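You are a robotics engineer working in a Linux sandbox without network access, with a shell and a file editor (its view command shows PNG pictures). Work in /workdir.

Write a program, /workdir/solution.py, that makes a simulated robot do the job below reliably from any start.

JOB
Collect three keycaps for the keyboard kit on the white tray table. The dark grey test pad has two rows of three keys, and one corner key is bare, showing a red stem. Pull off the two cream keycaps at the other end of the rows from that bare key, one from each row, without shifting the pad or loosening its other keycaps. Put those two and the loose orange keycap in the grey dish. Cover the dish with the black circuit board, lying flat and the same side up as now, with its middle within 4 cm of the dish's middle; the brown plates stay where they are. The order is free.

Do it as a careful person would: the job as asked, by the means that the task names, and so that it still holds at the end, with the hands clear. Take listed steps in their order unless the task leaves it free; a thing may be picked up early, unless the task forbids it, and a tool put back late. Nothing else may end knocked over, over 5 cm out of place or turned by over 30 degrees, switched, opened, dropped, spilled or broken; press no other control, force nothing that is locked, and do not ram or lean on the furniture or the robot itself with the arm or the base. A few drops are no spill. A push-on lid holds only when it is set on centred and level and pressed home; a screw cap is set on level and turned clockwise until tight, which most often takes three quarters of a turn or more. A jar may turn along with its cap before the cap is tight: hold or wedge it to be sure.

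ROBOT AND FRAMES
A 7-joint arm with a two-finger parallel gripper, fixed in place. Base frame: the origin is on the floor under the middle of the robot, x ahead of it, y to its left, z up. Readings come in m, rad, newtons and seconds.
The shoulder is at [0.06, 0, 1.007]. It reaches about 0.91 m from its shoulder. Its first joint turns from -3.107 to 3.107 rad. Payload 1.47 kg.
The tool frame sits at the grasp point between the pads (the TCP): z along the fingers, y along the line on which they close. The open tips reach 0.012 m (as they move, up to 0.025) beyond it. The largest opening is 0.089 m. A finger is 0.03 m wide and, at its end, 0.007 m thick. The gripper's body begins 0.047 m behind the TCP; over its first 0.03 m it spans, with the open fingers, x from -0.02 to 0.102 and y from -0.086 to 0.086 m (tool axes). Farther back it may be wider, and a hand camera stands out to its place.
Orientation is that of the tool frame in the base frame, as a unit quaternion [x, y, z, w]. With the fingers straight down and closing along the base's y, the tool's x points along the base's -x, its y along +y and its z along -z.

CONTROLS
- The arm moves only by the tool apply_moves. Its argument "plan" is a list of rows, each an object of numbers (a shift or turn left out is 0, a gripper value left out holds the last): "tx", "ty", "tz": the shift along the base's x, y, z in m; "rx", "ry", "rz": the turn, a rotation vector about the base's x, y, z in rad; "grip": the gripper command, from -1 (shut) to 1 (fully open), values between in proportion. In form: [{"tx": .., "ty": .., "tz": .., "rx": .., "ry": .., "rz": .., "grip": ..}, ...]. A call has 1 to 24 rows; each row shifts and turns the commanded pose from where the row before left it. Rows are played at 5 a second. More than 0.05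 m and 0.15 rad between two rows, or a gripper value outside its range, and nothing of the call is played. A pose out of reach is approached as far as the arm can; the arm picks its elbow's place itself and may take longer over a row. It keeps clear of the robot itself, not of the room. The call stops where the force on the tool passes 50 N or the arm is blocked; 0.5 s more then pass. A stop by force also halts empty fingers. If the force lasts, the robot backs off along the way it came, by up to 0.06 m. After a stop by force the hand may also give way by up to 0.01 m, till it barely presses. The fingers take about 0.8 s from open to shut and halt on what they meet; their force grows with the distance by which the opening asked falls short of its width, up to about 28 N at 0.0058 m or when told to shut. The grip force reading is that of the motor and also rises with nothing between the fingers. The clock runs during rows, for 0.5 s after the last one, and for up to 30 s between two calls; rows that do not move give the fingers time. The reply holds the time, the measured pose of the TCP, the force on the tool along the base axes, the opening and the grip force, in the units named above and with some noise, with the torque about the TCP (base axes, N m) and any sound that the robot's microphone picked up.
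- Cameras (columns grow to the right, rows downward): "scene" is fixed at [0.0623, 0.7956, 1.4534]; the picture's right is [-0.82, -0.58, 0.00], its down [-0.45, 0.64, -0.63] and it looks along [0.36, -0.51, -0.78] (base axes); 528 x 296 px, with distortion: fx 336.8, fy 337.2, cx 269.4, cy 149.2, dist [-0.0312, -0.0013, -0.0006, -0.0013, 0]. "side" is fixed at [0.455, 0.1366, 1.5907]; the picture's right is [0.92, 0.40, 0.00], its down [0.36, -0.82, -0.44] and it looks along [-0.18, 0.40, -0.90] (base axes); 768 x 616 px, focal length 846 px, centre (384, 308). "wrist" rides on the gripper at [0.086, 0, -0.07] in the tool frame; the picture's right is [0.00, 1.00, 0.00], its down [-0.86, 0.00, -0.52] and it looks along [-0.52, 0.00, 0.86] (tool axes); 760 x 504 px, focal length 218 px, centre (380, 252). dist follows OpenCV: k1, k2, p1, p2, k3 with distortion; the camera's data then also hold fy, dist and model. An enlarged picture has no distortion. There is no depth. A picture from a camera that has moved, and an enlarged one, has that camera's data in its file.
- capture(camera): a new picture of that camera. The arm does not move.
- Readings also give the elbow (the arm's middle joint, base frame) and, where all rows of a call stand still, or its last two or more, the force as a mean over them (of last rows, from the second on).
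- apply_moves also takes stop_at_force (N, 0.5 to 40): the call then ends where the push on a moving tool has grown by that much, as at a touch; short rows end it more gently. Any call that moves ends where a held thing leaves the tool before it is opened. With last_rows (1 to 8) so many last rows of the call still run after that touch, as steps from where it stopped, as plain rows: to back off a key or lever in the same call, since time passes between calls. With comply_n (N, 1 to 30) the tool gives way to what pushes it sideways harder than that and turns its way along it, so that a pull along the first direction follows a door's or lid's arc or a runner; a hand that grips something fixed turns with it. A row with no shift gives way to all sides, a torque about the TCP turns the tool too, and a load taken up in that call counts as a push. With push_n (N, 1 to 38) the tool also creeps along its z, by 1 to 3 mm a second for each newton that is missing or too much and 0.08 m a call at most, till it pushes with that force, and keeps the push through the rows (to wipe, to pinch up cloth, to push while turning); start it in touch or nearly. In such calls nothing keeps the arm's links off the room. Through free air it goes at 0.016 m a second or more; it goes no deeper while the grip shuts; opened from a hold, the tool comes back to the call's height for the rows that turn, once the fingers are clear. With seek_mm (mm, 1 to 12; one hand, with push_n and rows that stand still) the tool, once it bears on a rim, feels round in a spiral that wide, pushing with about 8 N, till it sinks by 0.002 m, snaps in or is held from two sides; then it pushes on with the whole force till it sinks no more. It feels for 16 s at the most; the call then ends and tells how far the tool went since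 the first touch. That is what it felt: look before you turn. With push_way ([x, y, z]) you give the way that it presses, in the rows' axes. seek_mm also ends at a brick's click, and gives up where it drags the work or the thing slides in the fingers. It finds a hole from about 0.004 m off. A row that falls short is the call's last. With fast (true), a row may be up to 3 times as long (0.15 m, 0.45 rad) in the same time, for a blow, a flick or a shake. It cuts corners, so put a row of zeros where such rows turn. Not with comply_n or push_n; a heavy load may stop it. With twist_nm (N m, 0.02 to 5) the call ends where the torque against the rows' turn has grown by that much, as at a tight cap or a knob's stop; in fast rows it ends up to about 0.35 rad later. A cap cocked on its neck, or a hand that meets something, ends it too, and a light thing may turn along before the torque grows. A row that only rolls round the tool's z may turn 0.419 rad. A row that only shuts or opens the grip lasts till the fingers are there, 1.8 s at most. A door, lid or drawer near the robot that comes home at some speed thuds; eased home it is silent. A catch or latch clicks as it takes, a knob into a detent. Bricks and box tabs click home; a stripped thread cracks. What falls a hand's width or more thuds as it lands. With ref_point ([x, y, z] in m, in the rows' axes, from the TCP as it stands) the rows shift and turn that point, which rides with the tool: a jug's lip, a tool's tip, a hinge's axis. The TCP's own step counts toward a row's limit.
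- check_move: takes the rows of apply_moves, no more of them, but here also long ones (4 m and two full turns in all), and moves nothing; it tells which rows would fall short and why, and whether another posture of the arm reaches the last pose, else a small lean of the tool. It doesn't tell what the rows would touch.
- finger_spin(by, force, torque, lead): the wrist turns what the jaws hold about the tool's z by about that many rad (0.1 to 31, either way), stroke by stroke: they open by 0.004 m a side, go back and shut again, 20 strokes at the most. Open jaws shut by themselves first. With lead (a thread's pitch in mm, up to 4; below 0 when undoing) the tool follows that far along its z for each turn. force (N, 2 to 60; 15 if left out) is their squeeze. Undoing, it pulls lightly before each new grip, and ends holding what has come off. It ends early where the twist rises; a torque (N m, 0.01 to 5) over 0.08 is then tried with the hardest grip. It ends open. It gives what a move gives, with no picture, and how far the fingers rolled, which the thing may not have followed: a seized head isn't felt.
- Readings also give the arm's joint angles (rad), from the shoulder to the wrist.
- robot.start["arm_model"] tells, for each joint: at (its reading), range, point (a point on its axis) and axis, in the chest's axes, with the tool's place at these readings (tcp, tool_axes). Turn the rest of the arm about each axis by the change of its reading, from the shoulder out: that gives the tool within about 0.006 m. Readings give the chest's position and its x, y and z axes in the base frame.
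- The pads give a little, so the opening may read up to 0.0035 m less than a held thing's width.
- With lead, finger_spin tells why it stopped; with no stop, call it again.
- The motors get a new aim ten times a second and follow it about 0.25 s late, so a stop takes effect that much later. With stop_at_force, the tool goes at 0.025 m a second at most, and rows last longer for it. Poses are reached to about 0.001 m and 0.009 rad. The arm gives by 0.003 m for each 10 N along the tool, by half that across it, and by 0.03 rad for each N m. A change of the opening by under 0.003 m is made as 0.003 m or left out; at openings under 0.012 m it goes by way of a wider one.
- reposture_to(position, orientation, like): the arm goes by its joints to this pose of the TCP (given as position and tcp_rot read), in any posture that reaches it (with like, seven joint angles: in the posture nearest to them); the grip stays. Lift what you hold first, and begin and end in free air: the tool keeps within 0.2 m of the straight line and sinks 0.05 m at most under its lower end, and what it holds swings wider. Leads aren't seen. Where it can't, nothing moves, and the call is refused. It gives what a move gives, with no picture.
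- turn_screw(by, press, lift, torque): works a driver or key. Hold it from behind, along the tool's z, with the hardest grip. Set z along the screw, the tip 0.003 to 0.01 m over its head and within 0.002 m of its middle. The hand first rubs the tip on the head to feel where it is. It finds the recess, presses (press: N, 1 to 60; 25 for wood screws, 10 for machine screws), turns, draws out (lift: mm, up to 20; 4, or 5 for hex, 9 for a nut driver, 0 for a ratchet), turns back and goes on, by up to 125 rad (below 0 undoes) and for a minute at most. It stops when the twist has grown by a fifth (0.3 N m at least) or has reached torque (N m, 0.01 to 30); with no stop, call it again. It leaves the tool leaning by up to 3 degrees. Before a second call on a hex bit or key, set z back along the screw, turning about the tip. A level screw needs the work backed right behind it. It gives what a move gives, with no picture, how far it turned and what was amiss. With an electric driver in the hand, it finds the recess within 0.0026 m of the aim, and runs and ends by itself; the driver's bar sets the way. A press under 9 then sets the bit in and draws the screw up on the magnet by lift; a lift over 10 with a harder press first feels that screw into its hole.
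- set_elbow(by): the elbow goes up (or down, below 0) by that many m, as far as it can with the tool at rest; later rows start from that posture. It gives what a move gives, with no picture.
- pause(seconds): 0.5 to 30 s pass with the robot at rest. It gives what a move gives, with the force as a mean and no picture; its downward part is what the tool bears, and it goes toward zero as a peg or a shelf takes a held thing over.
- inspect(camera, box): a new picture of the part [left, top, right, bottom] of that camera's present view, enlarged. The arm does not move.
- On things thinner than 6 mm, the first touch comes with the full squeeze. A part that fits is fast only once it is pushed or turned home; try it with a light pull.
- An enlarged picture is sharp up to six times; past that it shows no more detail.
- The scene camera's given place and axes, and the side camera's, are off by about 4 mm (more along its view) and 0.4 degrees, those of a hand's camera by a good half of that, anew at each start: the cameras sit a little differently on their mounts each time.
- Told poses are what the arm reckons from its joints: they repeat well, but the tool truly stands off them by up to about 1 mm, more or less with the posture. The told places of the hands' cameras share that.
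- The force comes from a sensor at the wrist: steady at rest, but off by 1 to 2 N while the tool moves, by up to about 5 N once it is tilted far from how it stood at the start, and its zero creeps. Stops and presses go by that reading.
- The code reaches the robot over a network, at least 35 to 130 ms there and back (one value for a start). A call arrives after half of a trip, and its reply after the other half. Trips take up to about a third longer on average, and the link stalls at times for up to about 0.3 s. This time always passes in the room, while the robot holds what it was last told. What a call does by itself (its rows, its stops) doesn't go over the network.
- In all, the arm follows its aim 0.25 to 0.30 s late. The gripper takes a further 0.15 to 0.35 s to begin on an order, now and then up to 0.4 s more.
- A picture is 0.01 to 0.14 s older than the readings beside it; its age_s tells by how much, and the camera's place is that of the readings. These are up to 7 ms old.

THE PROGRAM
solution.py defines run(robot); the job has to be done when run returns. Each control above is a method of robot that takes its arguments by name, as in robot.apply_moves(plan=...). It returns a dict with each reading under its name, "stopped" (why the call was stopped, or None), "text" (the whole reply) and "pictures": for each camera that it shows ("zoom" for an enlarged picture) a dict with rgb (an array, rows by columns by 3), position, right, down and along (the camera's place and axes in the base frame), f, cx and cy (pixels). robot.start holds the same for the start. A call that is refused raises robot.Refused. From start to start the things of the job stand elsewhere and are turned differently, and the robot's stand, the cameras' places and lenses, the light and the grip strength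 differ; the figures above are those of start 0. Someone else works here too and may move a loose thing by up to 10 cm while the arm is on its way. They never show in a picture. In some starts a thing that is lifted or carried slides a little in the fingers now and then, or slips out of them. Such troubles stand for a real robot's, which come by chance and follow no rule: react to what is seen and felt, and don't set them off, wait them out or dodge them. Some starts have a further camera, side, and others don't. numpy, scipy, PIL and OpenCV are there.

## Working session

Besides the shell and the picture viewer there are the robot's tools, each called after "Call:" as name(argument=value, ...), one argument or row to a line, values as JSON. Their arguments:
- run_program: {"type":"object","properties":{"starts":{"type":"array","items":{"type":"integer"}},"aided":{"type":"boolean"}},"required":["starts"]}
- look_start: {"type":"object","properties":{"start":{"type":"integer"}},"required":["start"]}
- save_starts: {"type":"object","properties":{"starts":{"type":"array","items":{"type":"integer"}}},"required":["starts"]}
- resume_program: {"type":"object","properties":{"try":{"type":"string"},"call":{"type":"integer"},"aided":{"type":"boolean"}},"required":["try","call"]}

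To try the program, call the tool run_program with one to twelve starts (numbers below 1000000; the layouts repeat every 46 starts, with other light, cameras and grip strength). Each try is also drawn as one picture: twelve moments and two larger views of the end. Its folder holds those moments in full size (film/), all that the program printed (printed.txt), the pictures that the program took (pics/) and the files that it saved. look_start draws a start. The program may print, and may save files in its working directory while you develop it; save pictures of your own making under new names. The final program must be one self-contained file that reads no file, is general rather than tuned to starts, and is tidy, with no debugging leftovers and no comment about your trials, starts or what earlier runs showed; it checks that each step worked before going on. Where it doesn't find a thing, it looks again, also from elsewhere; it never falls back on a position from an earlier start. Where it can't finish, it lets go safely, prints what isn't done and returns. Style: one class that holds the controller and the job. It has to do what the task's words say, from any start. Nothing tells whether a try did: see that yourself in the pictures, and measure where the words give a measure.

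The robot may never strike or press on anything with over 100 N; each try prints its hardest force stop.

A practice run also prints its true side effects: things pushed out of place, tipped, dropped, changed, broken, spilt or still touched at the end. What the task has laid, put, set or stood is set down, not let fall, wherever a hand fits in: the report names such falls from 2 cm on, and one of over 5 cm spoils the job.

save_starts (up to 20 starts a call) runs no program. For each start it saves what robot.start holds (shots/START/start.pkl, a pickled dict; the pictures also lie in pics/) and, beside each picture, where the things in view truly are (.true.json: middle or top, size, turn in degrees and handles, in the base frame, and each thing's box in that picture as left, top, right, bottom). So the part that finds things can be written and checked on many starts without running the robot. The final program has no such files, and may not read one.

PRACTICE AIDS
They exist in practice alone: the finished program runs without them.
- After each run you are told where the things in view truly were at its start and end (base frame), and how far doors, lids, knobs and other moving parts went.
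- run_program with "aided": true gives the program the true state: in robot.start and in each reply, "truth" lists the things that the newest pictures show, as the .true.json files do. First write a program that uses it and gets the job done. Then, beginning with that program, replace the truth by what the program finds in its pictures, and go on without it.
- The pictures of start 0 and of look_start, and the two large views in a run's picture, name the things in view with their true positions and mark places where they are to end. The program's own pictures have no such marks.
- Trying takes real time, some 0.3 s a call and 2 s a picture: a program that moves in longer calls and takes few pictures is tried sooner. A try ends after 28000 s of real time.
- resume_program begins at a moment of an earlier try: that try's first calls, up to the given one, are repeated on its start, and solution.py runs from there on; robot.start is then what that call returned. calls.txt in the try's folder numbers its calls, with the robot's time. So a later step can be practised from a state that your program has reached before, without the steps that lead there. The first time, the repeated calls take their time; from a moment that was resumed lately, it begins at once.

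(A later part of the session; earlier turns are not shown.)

Call:
run_program(
  starts=[74,92,93,95,100,102,104,118],
  aided=true,
)

```text
start 74: the program ran to its end; ended at 497 s after 305 calls; force stops 0; side effects: none; picture: runs/069_start74/film.png
truly, at the start (base frame, m): keycap four middle [0.568, 0.459, 0.765], turned 89.0 degrees; test dish top [0.404, 0.5, 0.744], turned -90.0 degrees; keycap one middle [0.549, 0.459, 0.765], turned 89.0 degrees; orange keycap middle [0.457, 0.396, 0.744], turned 102.0 degrees; black circuit board middle [0.286, 0.518, 0.747], turned -90.0 degrees; grey test dish middle [0.404, 0.5, 0.749], turned -90.0 degrees; six-key test pad middle [0.533, 0.478, 0.751], turned 89.0 degrees; black probe middle [0.007, 0.576, 0.745], turned 0.0 degrees; kitchen scale middle [0.02, 0.38, 0.749], turned -90.0 degrees; red probe middle [0.007, 0.621, 0.745], turned -1.0 degrees; meter dial middle [0.018, 0.72, 0.777], turned to 0.0 degrees (shut 0.0, open 100.0); kitchen scale tare button middle [-0.066, 0.325, 0.759], slid to -0.0 (shut 0.0, open 0.002); green multimeter middle [0.03, 0.72, 0.755], turned -90.0 degrees; brown stepped plate middle [0.286, 0.516, 0.744], turned -90.0 degrees; brown stepped plate middle [0.286, 0.516, 0.741], turned -90.0 degrees; reset switch middle [0.235, 0.665, 0.743], turned -114.0 degrees
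truly, at the end (base frame, m): keycap four middle [0.403, 0.485, 0.748], turned 88.0 degrees; test dish top [0.396, 0.5, 0.744], turned -90.0 degrees; keycap one middle [0.424, 0.466, 0.748], turned -151.0 degrees; orange keycap middle [0.404, 0.526, 0.748], turned 178.0 degrees; black circuit board middle [0.398, 0.51, 0.759], turned -92.0 degrees; grey test dish middle [0.396, 0.5, 0.749], turned -90.0 degrees; six-key test pad middle [0.532, 0.478, 0.751], turned 90.0 degrees; six-key test pad cord middle [0.482, 0.518, 0.764]; keycap two middle [0.548, 0.478, 0.765], turned 90.0 degrees; keycap three middle [0.548, 0.497, 0.765], turned 90.0 degrees; test key one middle [0.548, 0.459, 0.762], slid to -0.0 (shut 0.0, open 0.004); keycap five middle [0.567, 0.478, 0.765], turned 90.0 degrees; six-key test pad plug middle [0.52, 0.599, 0.761], turned -1.0 degrees; test key six middle [0.567, 0.497, 0.762], slid to -0.0 (shut 0.0, open 0.004); test key four middle [0.567, 0.459, 0.762], slid to -0.0 (shut 0.0, open 0.004); brown stepped plate middle [0.29, 0.517, 0.744], turned -91.0 degrees
truly, parts that move: meter dial turns from 0 (shut) to 100 (open) degrees: 0 at the start, 0 to 0 on the way, 0 at the end; kitchen scale tare button slides from 0 (shut) to 2 (open) mm: -0 at the start, -0 to -0 on the way, -0 at the end; test key six slides from 0 (shut) to 4 (open) mm: -0 at the start, -0 to -0 on the way, -0 at the end; test key one slides from 0 (shut) to 4 (open) mm: -0 at the start, -0 to 1 on the way, -0 at the end; test key four slides from 0 (shut) to 4 (open) mm: -0 at the start, -0 to -0 on the way, -0 at the end
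Done.
pad+ loosen pull+ DROP0.6 put- pull+ put+ pick+ put+ pick- nudge+ pick- pick+ DROP0.4 put- lift+ DROP0.5 lay lift+ DROP0.5 lay lift+ lay
t=497 calls=305 level=0.7398

start 92: the program ran to its end; ended at 334 s after 231 calls; force stops 0; side effects: none; picture: runs/069_start92/film.png
truly, at the start (base frame, m): keycap four middle [0.466, 0.493, 0.767], turned -78.0 degrees; test dish top [0.397, 0.504, 0.744], turned -93.0 degrees; keycap one middle [0.484, 0.497, 0.769], turned -78.0 degrees; orange keycap middle [0.349, 0.373, 0.744], turned 158.0 degrees; black circuit board middle [0.287, 0.518, 0.747], turned -90.0 degrees; grey test dish middle [0.397, 0.504, 0.749], turned -93.0 degrees; six-key test pad middle [0.505, 0.482, 0.757], turned -78.0 degrees; kitchen scale middle [0.02, 0.38, 0.749], turned -90.0 degrees; kitchen scale tare button middle [-0.066, 0.325, 0.759], slid to -0.0 (shut 0.0, open 0.002); brown stepped plate middle [0.286, 0.516, 0.744], turned -90.0 degrees; black probe middle [0.007, 0.576, 0.745], turned 0.0 degrees; brown stepped plate middle [0.286, 0.516, 0.741], turned -90.0 degrees; red probe middle [0.007, 0.621, 0.745], turned -1.0 degrees; audio jack middle [0.243, 0.657, 0.743], turned -97.0 degrees; reset switch middle [0.235, 0.665, 0.743], turned -114.0 degrees; short light strip middle [0.232, 0.682, 0.741], turned -89.0 degrees
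truly, at the end (base frame, m): keycap four middle [0.398, 0.482, 0.748], turned -98.0 degrees; test dish top [0.392, 0.505, 0.744], turned -93.0 degrees; keycap one middle [0.4, 0.509, 0.748], turned -93.0 degrees; orange keycap middle [0.385, 0.468, 0.748], turned 170.0 degrees; black circuit board middle [0.399, 0.51, 0.759], turned -99.0 degrees; grey test dish middle [0.392, 0.505, 0.749], turned -93.0 degrees; six-key test pad middle [0.507, 0.482, 0.757], turned -78.0 degrees; test key four middle [0.468, 0.494, 0.763], slid to -0.0 (shut 0.0, open 0.004); keycap five middle [0.471, 0.475, 0.767], turned -78.0 degrees; test key one middle [0.486, 0.497, 0.765], slid to -0.0 (shut 0.0, open 0.004); keycap two middle [0.49, 0.479, 0.769], turned -78.0 degrees; keycap three middle [0.494, 0.46, 0.769], turned -78.0 degrees; test key six middle [0.475, 0.456, 0.763], slid to -0.0 (shut 0.0, open 0.004); six-key test pad cord middle [0.548, 0.536, 0.752]; six-key test pad plug middle [0.593, 0.575, 0.765], turned -148.0 degrees; brown stepped plate middle [0.289, 0.517, 0.744], turned -91.0 degrees
truly, parts that move: kitchen scale tare button slides from 0 (shut) to 2 (open) mm: -0 at the start, -0 to -0 on the way, -0 at the end; test key six slides from 0 (shut) to 4 (open) mm: -0 at the start, -0 to -0 on the way, -0 at the end; test key four slides from 0 (shut) to 4 (open) mm: -0 at the start, -0 to 0.6 on the way, -0 at the end; test key one slides from 0 (shut) to 4 (open) mm: -0 at the start, -0 to -0 on the way, -0 at the end
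Done.
pad- pad+ nudge+ loosen loosen pull+ DROP0.9 put- pull+ put+ pick- pick+ DROP0.4 put- lift+ DROP0.7 lay lift+ lay
t=334 calls=231 level=0.7400

start 93: the program ran to its end; ended at 454 s after 274 calls; force stops 0; side effects: none; picture: runs/069_start93/film.png
truly, at the start (base frame, m): keycap four middle [0.451, 0.465, 0.765], turned 0.0 degrees; test dish top [0.361, 0.627, 0.744], turned -91.0 degrees; keycap one middle [0.451, 0.484, 0.765], turned 0.0 degrees; orange keycap middle [0.338, 0.468, 0.744], turned 92.0 degrees; black circuit board middle [0.236, 0.568, 0.747], turned -90.0 degrees; grey test dish middle [0.361, 0.627, 0.749], turned -91.0 degrees; six-key test pad middle [0.47, 0.5, 0.751], turned 0.0 degrees; kitchen scale tare button middle [-0.116, 0.375, 0.759], slid to -0.0 (shut 0.0, open 0.002); kitchen scale middle [-0.03, 0.43, 0.749], turned -90.0 degrees; sponge middle [-0.25, 0.375, 0.756]; black probe middle [-0.043, 0.626, 0.745], turned 0.0 degrees; red probe middle [-0.043, 0.671, 0.745], turned -1.0 degrees
truly, at the end (base frame, m): keycap four middle [0.343, 0.649, 0.748], turned 0.0 degrees; test dish top [0.361, 0.627, 0.744], turned -91.0 degrees; keycap one middle [0.374, 0.634, 0.748], turned 180.0 degrees; orange keycap middle [0.348, 0.593, 0.748], turned 93.0 degrees; black circuit board middle [0.353, 0.614, 0.759], turned -91.0 degrees; grey test dish middle [0.361, 0.627, 0.749], turned -91.0 degrees; six-key test pad middle [0.469, 0.499, 0.751], turned 0.0 degrees; brown stepped plate middle [0.24, 0.568, 0.744], turned -90.0 degrees; brown stepped plate middle [0.24, 0.568, 0.741], turned -90.0 degrees; six-key test pad plug middle [0.47, 0.65, 0.761], turned -1.0 degrees; narrow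 red and cream diode strip middle [0.234, 0.705, 0.742], turned -177.0 degrees; six-key test pad cord middle [0.479, 0.585, 0.766]; test key one middle [0.45, 0.483, 0.762], slid to -0.0 (shut 0.0, open 0.004); wide clear parts bag middle [0.236, 0.733, 0.743]; curved light strip middle [0.28, 0.75, 0.741], turned -99.0 degrees; marked grey pouch middle [0.345, 0.756, 0.745], turned -103.0 degrees
truly, parts that move: kitchen scale tare button slides from 0 (shut) to 2 (open) mm: -0 at the start, -0 to -0 on the way, -0 at the end; test key six slides from 0 (shut) to 4 (open) mm: -0 at the start, -0 to -0 on the way, -0 at the end; test key four slides from 0 (shut) to 4 (open) mm: -0 at the start, -0 to 1.7 on the way, -0 at the end; test key one slides from 0 (shut) to 4 (open) mm: -0 at the start, -0 to -0 on the way, -0 at the end
Done.
pad+ loosen pull+ DROP0.5 put- pull+ DROP0.2 put- pick+ DROP0.9 put- pick- pick+ put+ pick+ put+ lift+ DROP0.5 lay lift+ DROP0.8 lay
t=454 calls=274 level=0.7401

start 95: the program ran to its end; ended at 617 s after 351 calls; force stops 0; side effects: none; picture: runs/069_start95/film.png
truly, at the start (base frame, m): keycap four middle [0.551, 0.465, 0.765], turned 0.0 degrees; test dish top [0.455, 0.55, 0.744], turned -90.0 degrees; keycap one middle [0.551, 0.484, 0.765], turned 0.0 degrees; orange keycap middle [0.493, 0.442, 0.744], turned 58.0 degrees; black circuit board middle [0.336, 0.568, 0.747], turned -90.0 degrees; grey test dish middle [0.455, 0.55, 0.749], turned -90.0 degrees; six-key test pad middle [0.57, 0.5, 0.751], turned 0.0 degrees; kitchen scale middle [0.07, 0.43, 0.749], turned -90.0 degrees; brown stepped plate middle [0.336, 0.566, 0.744], turned -90.0 degrees; brown stepped plate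 middle [0.336, 0.566, 0.741], turned -90.0 degrees; kitchen scale tare button middle [-0.016, 0.375, 0.759], slid to -0.0 (shut 0.0, open 0.002); keycap five middle [0.57, 0.465, 0.765], turned 0.0 degrees; keycap two middle [0.57, 0.484, 0.765], turned 0.0 degrees; test key six middle [0.589, 0.465, 0.762], slid to -0.0 (shut 0.0, open 0.004); keycap three middle [0.589, 0.484, 0.765], turned 0.0 degrees
truly, at the end (base frame, m): keycap four middle [0.458, 0.555, 0.748], turned 0.0 degrees; test dish top [0.443, 0.551, 0.744], turned -90.0 degrees; keycap one middle [0.427, 0.572, 0.748], turned -178.0 degrees; orange keycap middle [0.456, 0.513, 0.748], turned 86.0 degrees; black circuit board middle [0.455, 0.547, 0.759], turned -91.0 degrees; grey test dish middle [0.443, 0.551, 0.749], turned -90.0 degrees; six-key test pad middle [0.569, 0.501, 0.751], turned -1.0 degrees; brown stepped plate middle [0.34, 0.568, 0.744], turned -90.0 degrees; brown stepped plate middle [0.34, 0.568, 0.741], turned -90.0 degrees; test key one middle [0.55, 0.486, 0.762], slid to -0.0 (shut 0.0, open 0.004); six-key test pad cord middle [0.58, 0.586, 0.767]; test key four middle [0.55, 0.467, 0.762], slid to -0.0 (shut 0.0, open 0.004); six-key test pad plug middle [0.57, 0.65, 0.761], turned 0.0 degrees; keycap two middle [0.569, 0.485, 0.765], turned -1.0 degrees; keycap five middle [0.569, 0.466, 0.765], turned -1.0 degrees; narrow red and cream diode strip middle [0.334, 0.705, 0.742], turned -177.0 degrees
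truly, parts that move: kitchen scale tare button slides from 0 (shut) to 2 (open) mm: -0 at the start, -0 to -0 on the way, -0 at the end; test key six slides from 0 (shut) to 4 (open) mm: -0 at the start, -0 to -0 on the way, -0 at the end; test key four slides from 0 (shut) to 4 (open) mm: -0 at the start, -0 to 0.6 on the way, -0 at the end; test key one slides from 0 (shut) to 4 (open) mm: -0 at the start, -0 to -0 on the way, -0 at the end
Done.
pad+ loosen pull+ DROP0.2 put- pull+ DROP0.3 put- pick+ DROP0.9 put- pick+ put+ nudge+ pick- pick+ put+ tip tip nudge+ lift- tip lift+ DROP0.7 lay lift+ lay
t=617 calls=351 level=0.7413

start 100: the program ran to its end; ended at 793 s after 431 calls; force stops 0; side effects: none; picture: runs/069_start100/film.png
truly, at the start (base frame, m): keycap four middle [0.507, 0.411, 0.765], turned 85.0 degrees; test dish top [0.355, 0.5, 0.744], turned -90.0 degrees; keycap one middle [0.488, 0.413, 0.765], turned 85.0 degrees; orange keycap middle [0.324, 0.374, 0.744], turned 30.0 degrees; black circuit board middle [0.237, 0.518, 0.747], turned -90.0 degrees; grey test dish middle [0.355, 0.5, 0.749], turned -90.0 degrees; six-key test pad middle [0.474, 0.433, 0.751], turned 85.0 degrees; brown stepped plate middle [0.236, 0.516, 0.744], turned -90.0 degrees; brown stepped plate middle [0.236, 0.516, 0.741], turned -90.0 degrees; keycap two middle [0.49, 0.432, 0.765], turned 85.0 degrees; six-key test pad cord middle [0.435, 0.502, 0.758]; keycap three middle [0.492, 0.451, 0.765], turned 85.0 degrees; keycap five middle [0.509, 0.43, 0.765], turned 85.0 degrees; test key six middle [0.511, 0.449, 0.762], slid to -0.0 (shut 0.0, open 0.004); kitchen scale middle [-0.03, 0.38, 0.749], turned -90.0 degrees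; six-key test pad plug middle [0.47, 0.6, 0.761], turned -3.0 degrees
truly, at the end (base frame, m): keycap four middle [0.381, 0.51, 0.748], turned 63.0 degrees; test dish top [0.381, 0.528, 0.744], turned -117.0 degrees; keycap one middle [0.352, 0.525, 0.748], turned 63.0 degrees; orange keycap middle [0.394, 0.539, 0.748], turned -24.0 degrees; black circuit board middle [0.385, 0.526, 0.759], turned -120.0 degrees; grey test dish middle [0.381, 0.528, 0.749], turned -117.0 degrees; six-key test pad middle [0.475, 0.432, 0.751], turned 85.0 degrees; six-key test pad cord middle [0.438, 0.5, 0.757]; six-key test pad plug middle [0.48, 0.595, 0.761], turned -7.0 degrees; keycap three middle [0.493, 0.45, 0.765], turned 85.0 degrees; keycap two middle [0.491, 0.431, 0.765], turned 85.0 degrees; test key six middle [0.512, 0.448, 0.762], slid to -0.0 (shut 0.0, open 0.004); keycap five middle [0.51, 0.429, 0.765], turned 85.0 degrees; test key one middle [0.49, 0.412, 0.762], slid to -0.0 (shut 0.0, open 0.004); test key four middle [0.509, 0.41, 0.762], slid to -0.0 (shut 0.0, open 0.004); wide pink and cream diode strip middle [0.369, 0.699, 0.742], turned -124.0 degrees
truly, parts that move: test key six slides from 0 (shut) to 4 (open) mm: -0 at the start, -0 to -0 on the way, -0 at the end; test key one slides from 0 (shut) to 4 (open) mm: -0 at the start, -0 to 0.9 on the way, -0 at the end; test key four slides from 0 (shut) to 4 (open) mm: -0 at the start, -0 to -0 on the way, -0 at the end
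Done.
pad+ loosen pull+ DROP0.3 put- pull+ put+ pick- pick+ put- nudge+ pick- nudge+ pick- pick- nudge+ pick- pick- pick+ DROP1.0 put- pick- pick- pick+ DROP0.1 put- pick+ put+ lift+ lay
t=793 calls=431 level=0.7398

start 102: the program ran to its end; ended at 412 s after 254 calls; force stops 0; side effects: none; picture: runs/069_start102/film.png
truly, at the start (base frame, m): keycap four middle [0.514, 0.432, 0.765], turned 100.0 degrees; test dish top [0.355, 0.5, 0.744], turned -90.0 degrees; keycap one middle [0.495, 0.429, 0.765], turned 100.0 degrees; orange keycap middle [0.368, 0.415, 0.744], turned 83.0 degrees; black circuit board middle [0.236, 0.518, 0.747], turned -90.0 degrees; grey test dish middle [0.355, 0.5, 0.749], turned -90.0 degrees; six-key test pad middle [0.476, 0.445, 0.751], turned 100.0 degrees; striped scarf middle [0.656, 0.171, 0.776]; brown storage carton middle [0.82, 0.18, 0.828], turned -91.0 degrees; black shawl middle [0.688, 0.215, 0.671]; keycap two middle [0.492, 0.448, 0.765], turned 100.0 degrees; keycap five middle [0.511, 0.451, 0.765], turned 100.0 degrees; keycap three middle [0.489, 0.467, 0.765], turned 100.0 degrees; flat pin box middle [0.606, 0.418, 0.703], turned -110.0 degrees; test key six middle [0.507, 0.47, 0.762], slid to -0.0 (shut 0.0, open 0.004); six-key test pad cord middle [0.437, 0.499, 0.762]
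truly, at the end (base frame, m): keycap four middle [0.363, 0.485, 0.748], turned 91.0 degrees; test dish top [0.355, 0.5, 0.744], turned -90.0 degrees; keycap one middle [0.331, 0.471, 0.748], turned -176.0 degrees; orange keycap middle [0.364, 0.523, 0.748], turned 90.0 degrees; black circuit board middle [0.362, 0.505, 0.759], turned -91.0 degrees; grey test dish middle [0.355, 0.5, 0.749], turned -90.0 degrees; six-key test pad middle [0.478, 0.45, 0.751], turned 94.0 degrees; six-key test pad cord middle [0.44, 0.509, 0.764]; keycap three middle [0.493, 0.47, 0.765], turned 94.0 degrees; keycap two middle [0.494, 0.451, 0.765], turned 94.0 degrees; test key one middle [0.496, 0.432, 0.762], slid to -0.0 (shut 0.0, open 0.004); keycap five middle [0.513, 0.452, 0.765], turned 94.0 degrees; test key six middle [0.512, 0.471, 0.762], slid to -0.0 (shut 0.0, open 0.004); test key four middle [0.515, 0.433, 0.762], slid to -0.0 (shut 0.0, open 0.004); six-key test pad plug middle [0.472, 0.608, 0.761], turned -3.0 degrees; brown stepped plate middle [0.239, 0.517, 0.744], turned -90.0 degrees
truly, parts that move: test key six slides from 0 (shut) to 4 (open) mm: -0 at the start, -0 to -0 on the way, -0 at the end; test key one slides from 0 (shut) to 4 (open) mm: -0 at the start, -0 to -0 on the way, -0 at the end; test key four slides from 0 (shut) to 4 (open) mm: -0 at the start, -0 to -0 on the way, -0 at the end
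Done.
pad+ loosen pull+ DROP0.5 put- pad- pad- pad+ pull+ put+ pick+ put+ pick+ DROP1.0 put- lift+ lay
t=412 calls=254 level=0.7401

start 104: the program ran to its end; ended at 250 s after 170 calls; force stops 0; side effects: none; picture: runs/069_start104/film.png
truly, at the start (base frame, m): keycap four middle [0.551, 0.415, 0.765], turned 0.0 degrees; test dish top [0.455, 0.5, 0.744], turned -90.0 degrees; keycap one middle [0.551, 0.434, 0.765], turned 0.0 degrees; orange keycap middle [0.394, 0.396, 0.744], turned -2.0 degrees; black circuit board middle [0.337, 0.518, 0.747], turned -90.0 degrees; grey test dish middle [0.455, 0.5, 0.749], turned -90.0 degrees; six-key test pad middle [0.57, 0.45, 0.751], turned 0.0 degrees; keycap five middle [0.57, 0.415, 0.765], turned 0.0 degrees; test key six middle [0.589, 0.415, 0.762], slid to -0.0 (shut 0.0, open 0.004); keycap two middle [0.57, 0.434, 0.765], turned 0.0 degrees; keycap three middle [0.589, 0.434, 0.765], turned 0.0 degrees; striped scarf middle [0.756, 0.171, 0.776]; brown stepped plate middle [0.336, 0.516, 0.744], turned -90.0 degrees; brown stepped plate middle [0.336, 0.516, 0.741], turned -90.0 degrees; six-key test pad cord middle [0.58, 0.535, 0.766]; flat pin box middle [0.706, 0.418, 0.703], turned -110.0 degrees
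truly, at the end (base frame, m): keycap four middle [0.46, 0.49, 0.748], turned 97.0 degrees; test dish top [0.455, 0.5, 0.744], turned -90.0 degrees; keycap one middle [0.465, 0.533, 0.748], turned 90.0 degrees; orange keycap middle [0.433, 0.521, 0.748], turned 0.0 degrees; black circuit board middle [0.462, 0.504, 0.759], turned -92.0 degrees; grey test dish middle [0.455, 0.5, 0.749], turned -90.0 degrees; six-key test pad middle [0.569, 0.451, 0.751], turned 0.0 degrees; six-key test pad cord middle [0.579, 0.536, 0.767]; six-key test pad plug middle [0.57, 0.6, 0.761], turned -1.0 degrees; test key one middle [0.55, 0.435, 0.762], slid to -0.0 (shut 0.0, open 0.004); keycap two middle [0.569, 0.435, 0.765], turned 0.0 degrees; test key four middle [0.55, 0.416, 0.762], slid to -0.0 (shut 0.0, open 0.004); keycap three middle [0.588, 0.435, 0.765], turned 0.0 degrees; keycap five middle [0.569, 0.416, 0.765], turned 0.0 degrees; test key six middle [0.588, 0.416, 0.762], slid to -0.0 (shut 0.0, open 0.004); brown stepped plate middle [0.34, 0.517, 0.744], turned -90.0 degrees
truly, parts that move: test key six slides from 0 (shut) to 4 (open) mm: -0 at the start, -0 to -0 on the way, -0 at the end; test key four slides from 0 (shut) to 4 (open) mm: -0 at the start, -0 to 1.5 on the way, -0 at the end; test key one slides from 0 (shut) to 4 (open) mm: -0 at the start, -0 to -0 on the way, -0 at the end
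Done.
pad+ loosen pull+ DROP0.7 put- pull+ put+ pick+ put+ lift+ lay
t=250 calls=170 level=0.7402

start 118: the program ran to its end; ended at 356 s after 226 calls; force stops 0; side effects: none; picture: runs/069_start118/film.png
truly, at the start (base frame, m): keycap four middle [0.551, 0.465, 0.765], turned 0.0 degrees; test dish top [0.444, 0.601, 0.744], turned -90.0 degrees; keycap one middle [0.551, 0.484, 0.765], turned 0.0 degrees; orange keycap middle [0.465, 0.46, 0.744], turned -130.0 degrees; black circuit board middle [0.337, 0.568, 0.747], turned -90.0 degrees; grey test dish middle [0.444, 0.601, 0.749], turned -90.0 degrees; six-key test pad middle [0.57, 0.5, 0.751], turned 0.0 degrees; striped scarf middle [0.756, 0.221, 0.776]; keycap five middle [0.57, 0.465, 0.765], turned 0.0 degrees
truly, at the end (base frame, m): keycap four middle [0.437, 0.584, 0.748], turned 1.0 degrees; test dish top [0.444, 0.601, 0.744], turned -90.0 degrees; keycap one middle [0.463, 0.577, 0.748], turned -90.0 degrees; orange keycap middle [0.429, 0.614, 0.748], turned -180.0 degrees; black circuit board middle [0.421, 0.594, 0.759], turned -92.0 degrees; grey test dish middle [0.444, 0.601, 0.749], turned -90.0 degrees; six-key test pad middle [0.569, 0.498, 0.751], turned 0.0 degrees; brown stepped plate middle [0.338, 0.568, 0.744], turned -91.0 degrees; brown stepped plate middle [0.338, 0.568, 0.741], turned -91.0 degrees; six-key test pad cord middle [0.579, 0.584, 0.766]; test key one middle [0.55, 0.482, 0.762], slid to -0.0 (shut 0.0, open 0.004); six-key test pad plug middle [0.57, 0.649, 0.761], turned -1.0 degrees; keycap two middle [0.569, 0.482, 0.765], turned 0.0 degrees; test key four middle [0.55, 0.463, 0.762], slid to -0.0 (shut 0.0, open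 0.004); keycap five middle [0.569, 0.463, 0.765], turned 0.0 degrees; keycap three middle [0.588, 0.482, 0.765], turned 0.0 degrees
truly, parts that move: test key six slides from 0 (shut) to 4 (open) mm: -0 at the start, -0 to -0 on the way, -0 at the end; test key four slides from 0 (shut) to 4 (open) mm: -0 at the start, -0 to 1.4 on the way, -0 at the end; test key one slides from 0 (shut) to 4 (open) mm: -0 at the start, -0 to -0 on the way, -0 at the end
Done.
pad+ loosen pull+ put+ pull+ DROP0.1 put- pick+ put+ pick+ put+ lift- lift+ DROP0.8 lay
t=356 calls=226 level=0.7394
```

```bash
cd /workdir; ls; ls dev; wc -l dev/sol.py; cat dev/build.sh; cat dev/lg.sh
```

```text
__pycache__
dev
pics
runs
shots
solution.py
start0
base.py
build.sh
capx.py
collect.py
common.py
dat.py
draws.py
drop.py
e1.py
e2.py
e3.py
e4.py
e_board.py
e_z.py
ed.py
exp1.py
exph.py
fix.pkl
g0.py
hook.py
lg.sh
lift.py
m.png
m2.png
m3.png
mkset.py
mont.py
o.png
off.py
off2.py
p1.py
p2.py
p3.py
p4.py
p5.py
p6.py
p7.py
p8.py
p9.py
pulls.sh
r1.py
set.pkl
shift.py
side0.png
side1.png
side2.png
sol.py
sol_v1.py
sol_v10.py
sol_v11.py
sol_v12.py
sol_v2.py
sol_v3.py
sol_v4.py
sol_v5.py
sol_v6.py
sol_v7.py
sol_v8.py
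sol_v9.py
t1.py
t10.py
t11.py
t2.py
t3.py
t4.py
t5.py
t6.py
t7.py
t8.py
t9.py
t_dish.py
vis.py
x1.py
x10.py
x2.py
x3.py
x4.py
x5.py
x6.py
x7.py
x8.py
x9.py
y1.py
1615 dev/sol.py
#!/bin/sh
# usage: build.sh [extra.py [run call]]  -> solution.py with logging (and the job's state at that call)
cd /workdir; cat dev/sol.py dev/hook.py $1 > solution.py
[ -n "$2" ] && python3 -c "
import pickle,base64,sys
S=pickle.load(open('runs/$2/states.pkl','rb')); n=max(k for k in S if k<=$3)
print('_STATE=(%d,%r)'%($3,base64.b64encode(S[n])))" >> solution.py
python3 -m py_compile solution.py && echo built
#!/bin/sh
# usage: lg.sh run [from_call to_call]  : compact log
r=/workdir/runs/$1; [ -d $r ] || r=$(ls -d /workdir/runs/$1* | tail -1)
if [ -z "$2" ]; then awk '/^    #/{n=$1; if ($0 ~ /SOUND|left the tool/) {s=$0; sub(/.*(SOUND|STOP)/,"",s); print "   " n " " substr(s,1,50)}; next} /^match_outline|^fit_outline/{next} {print n, $0}' $r/log.txt | cut -c1-170
else awk -v a=$2 -v b=$3 '/^    #/{n=substr($1,2)+0} n>=a && n<=b' $r/log.txt | sed 's/stopped in row/row/; s/the force on the tool changed by as much/touch/' | cut -c1-190; fi
```

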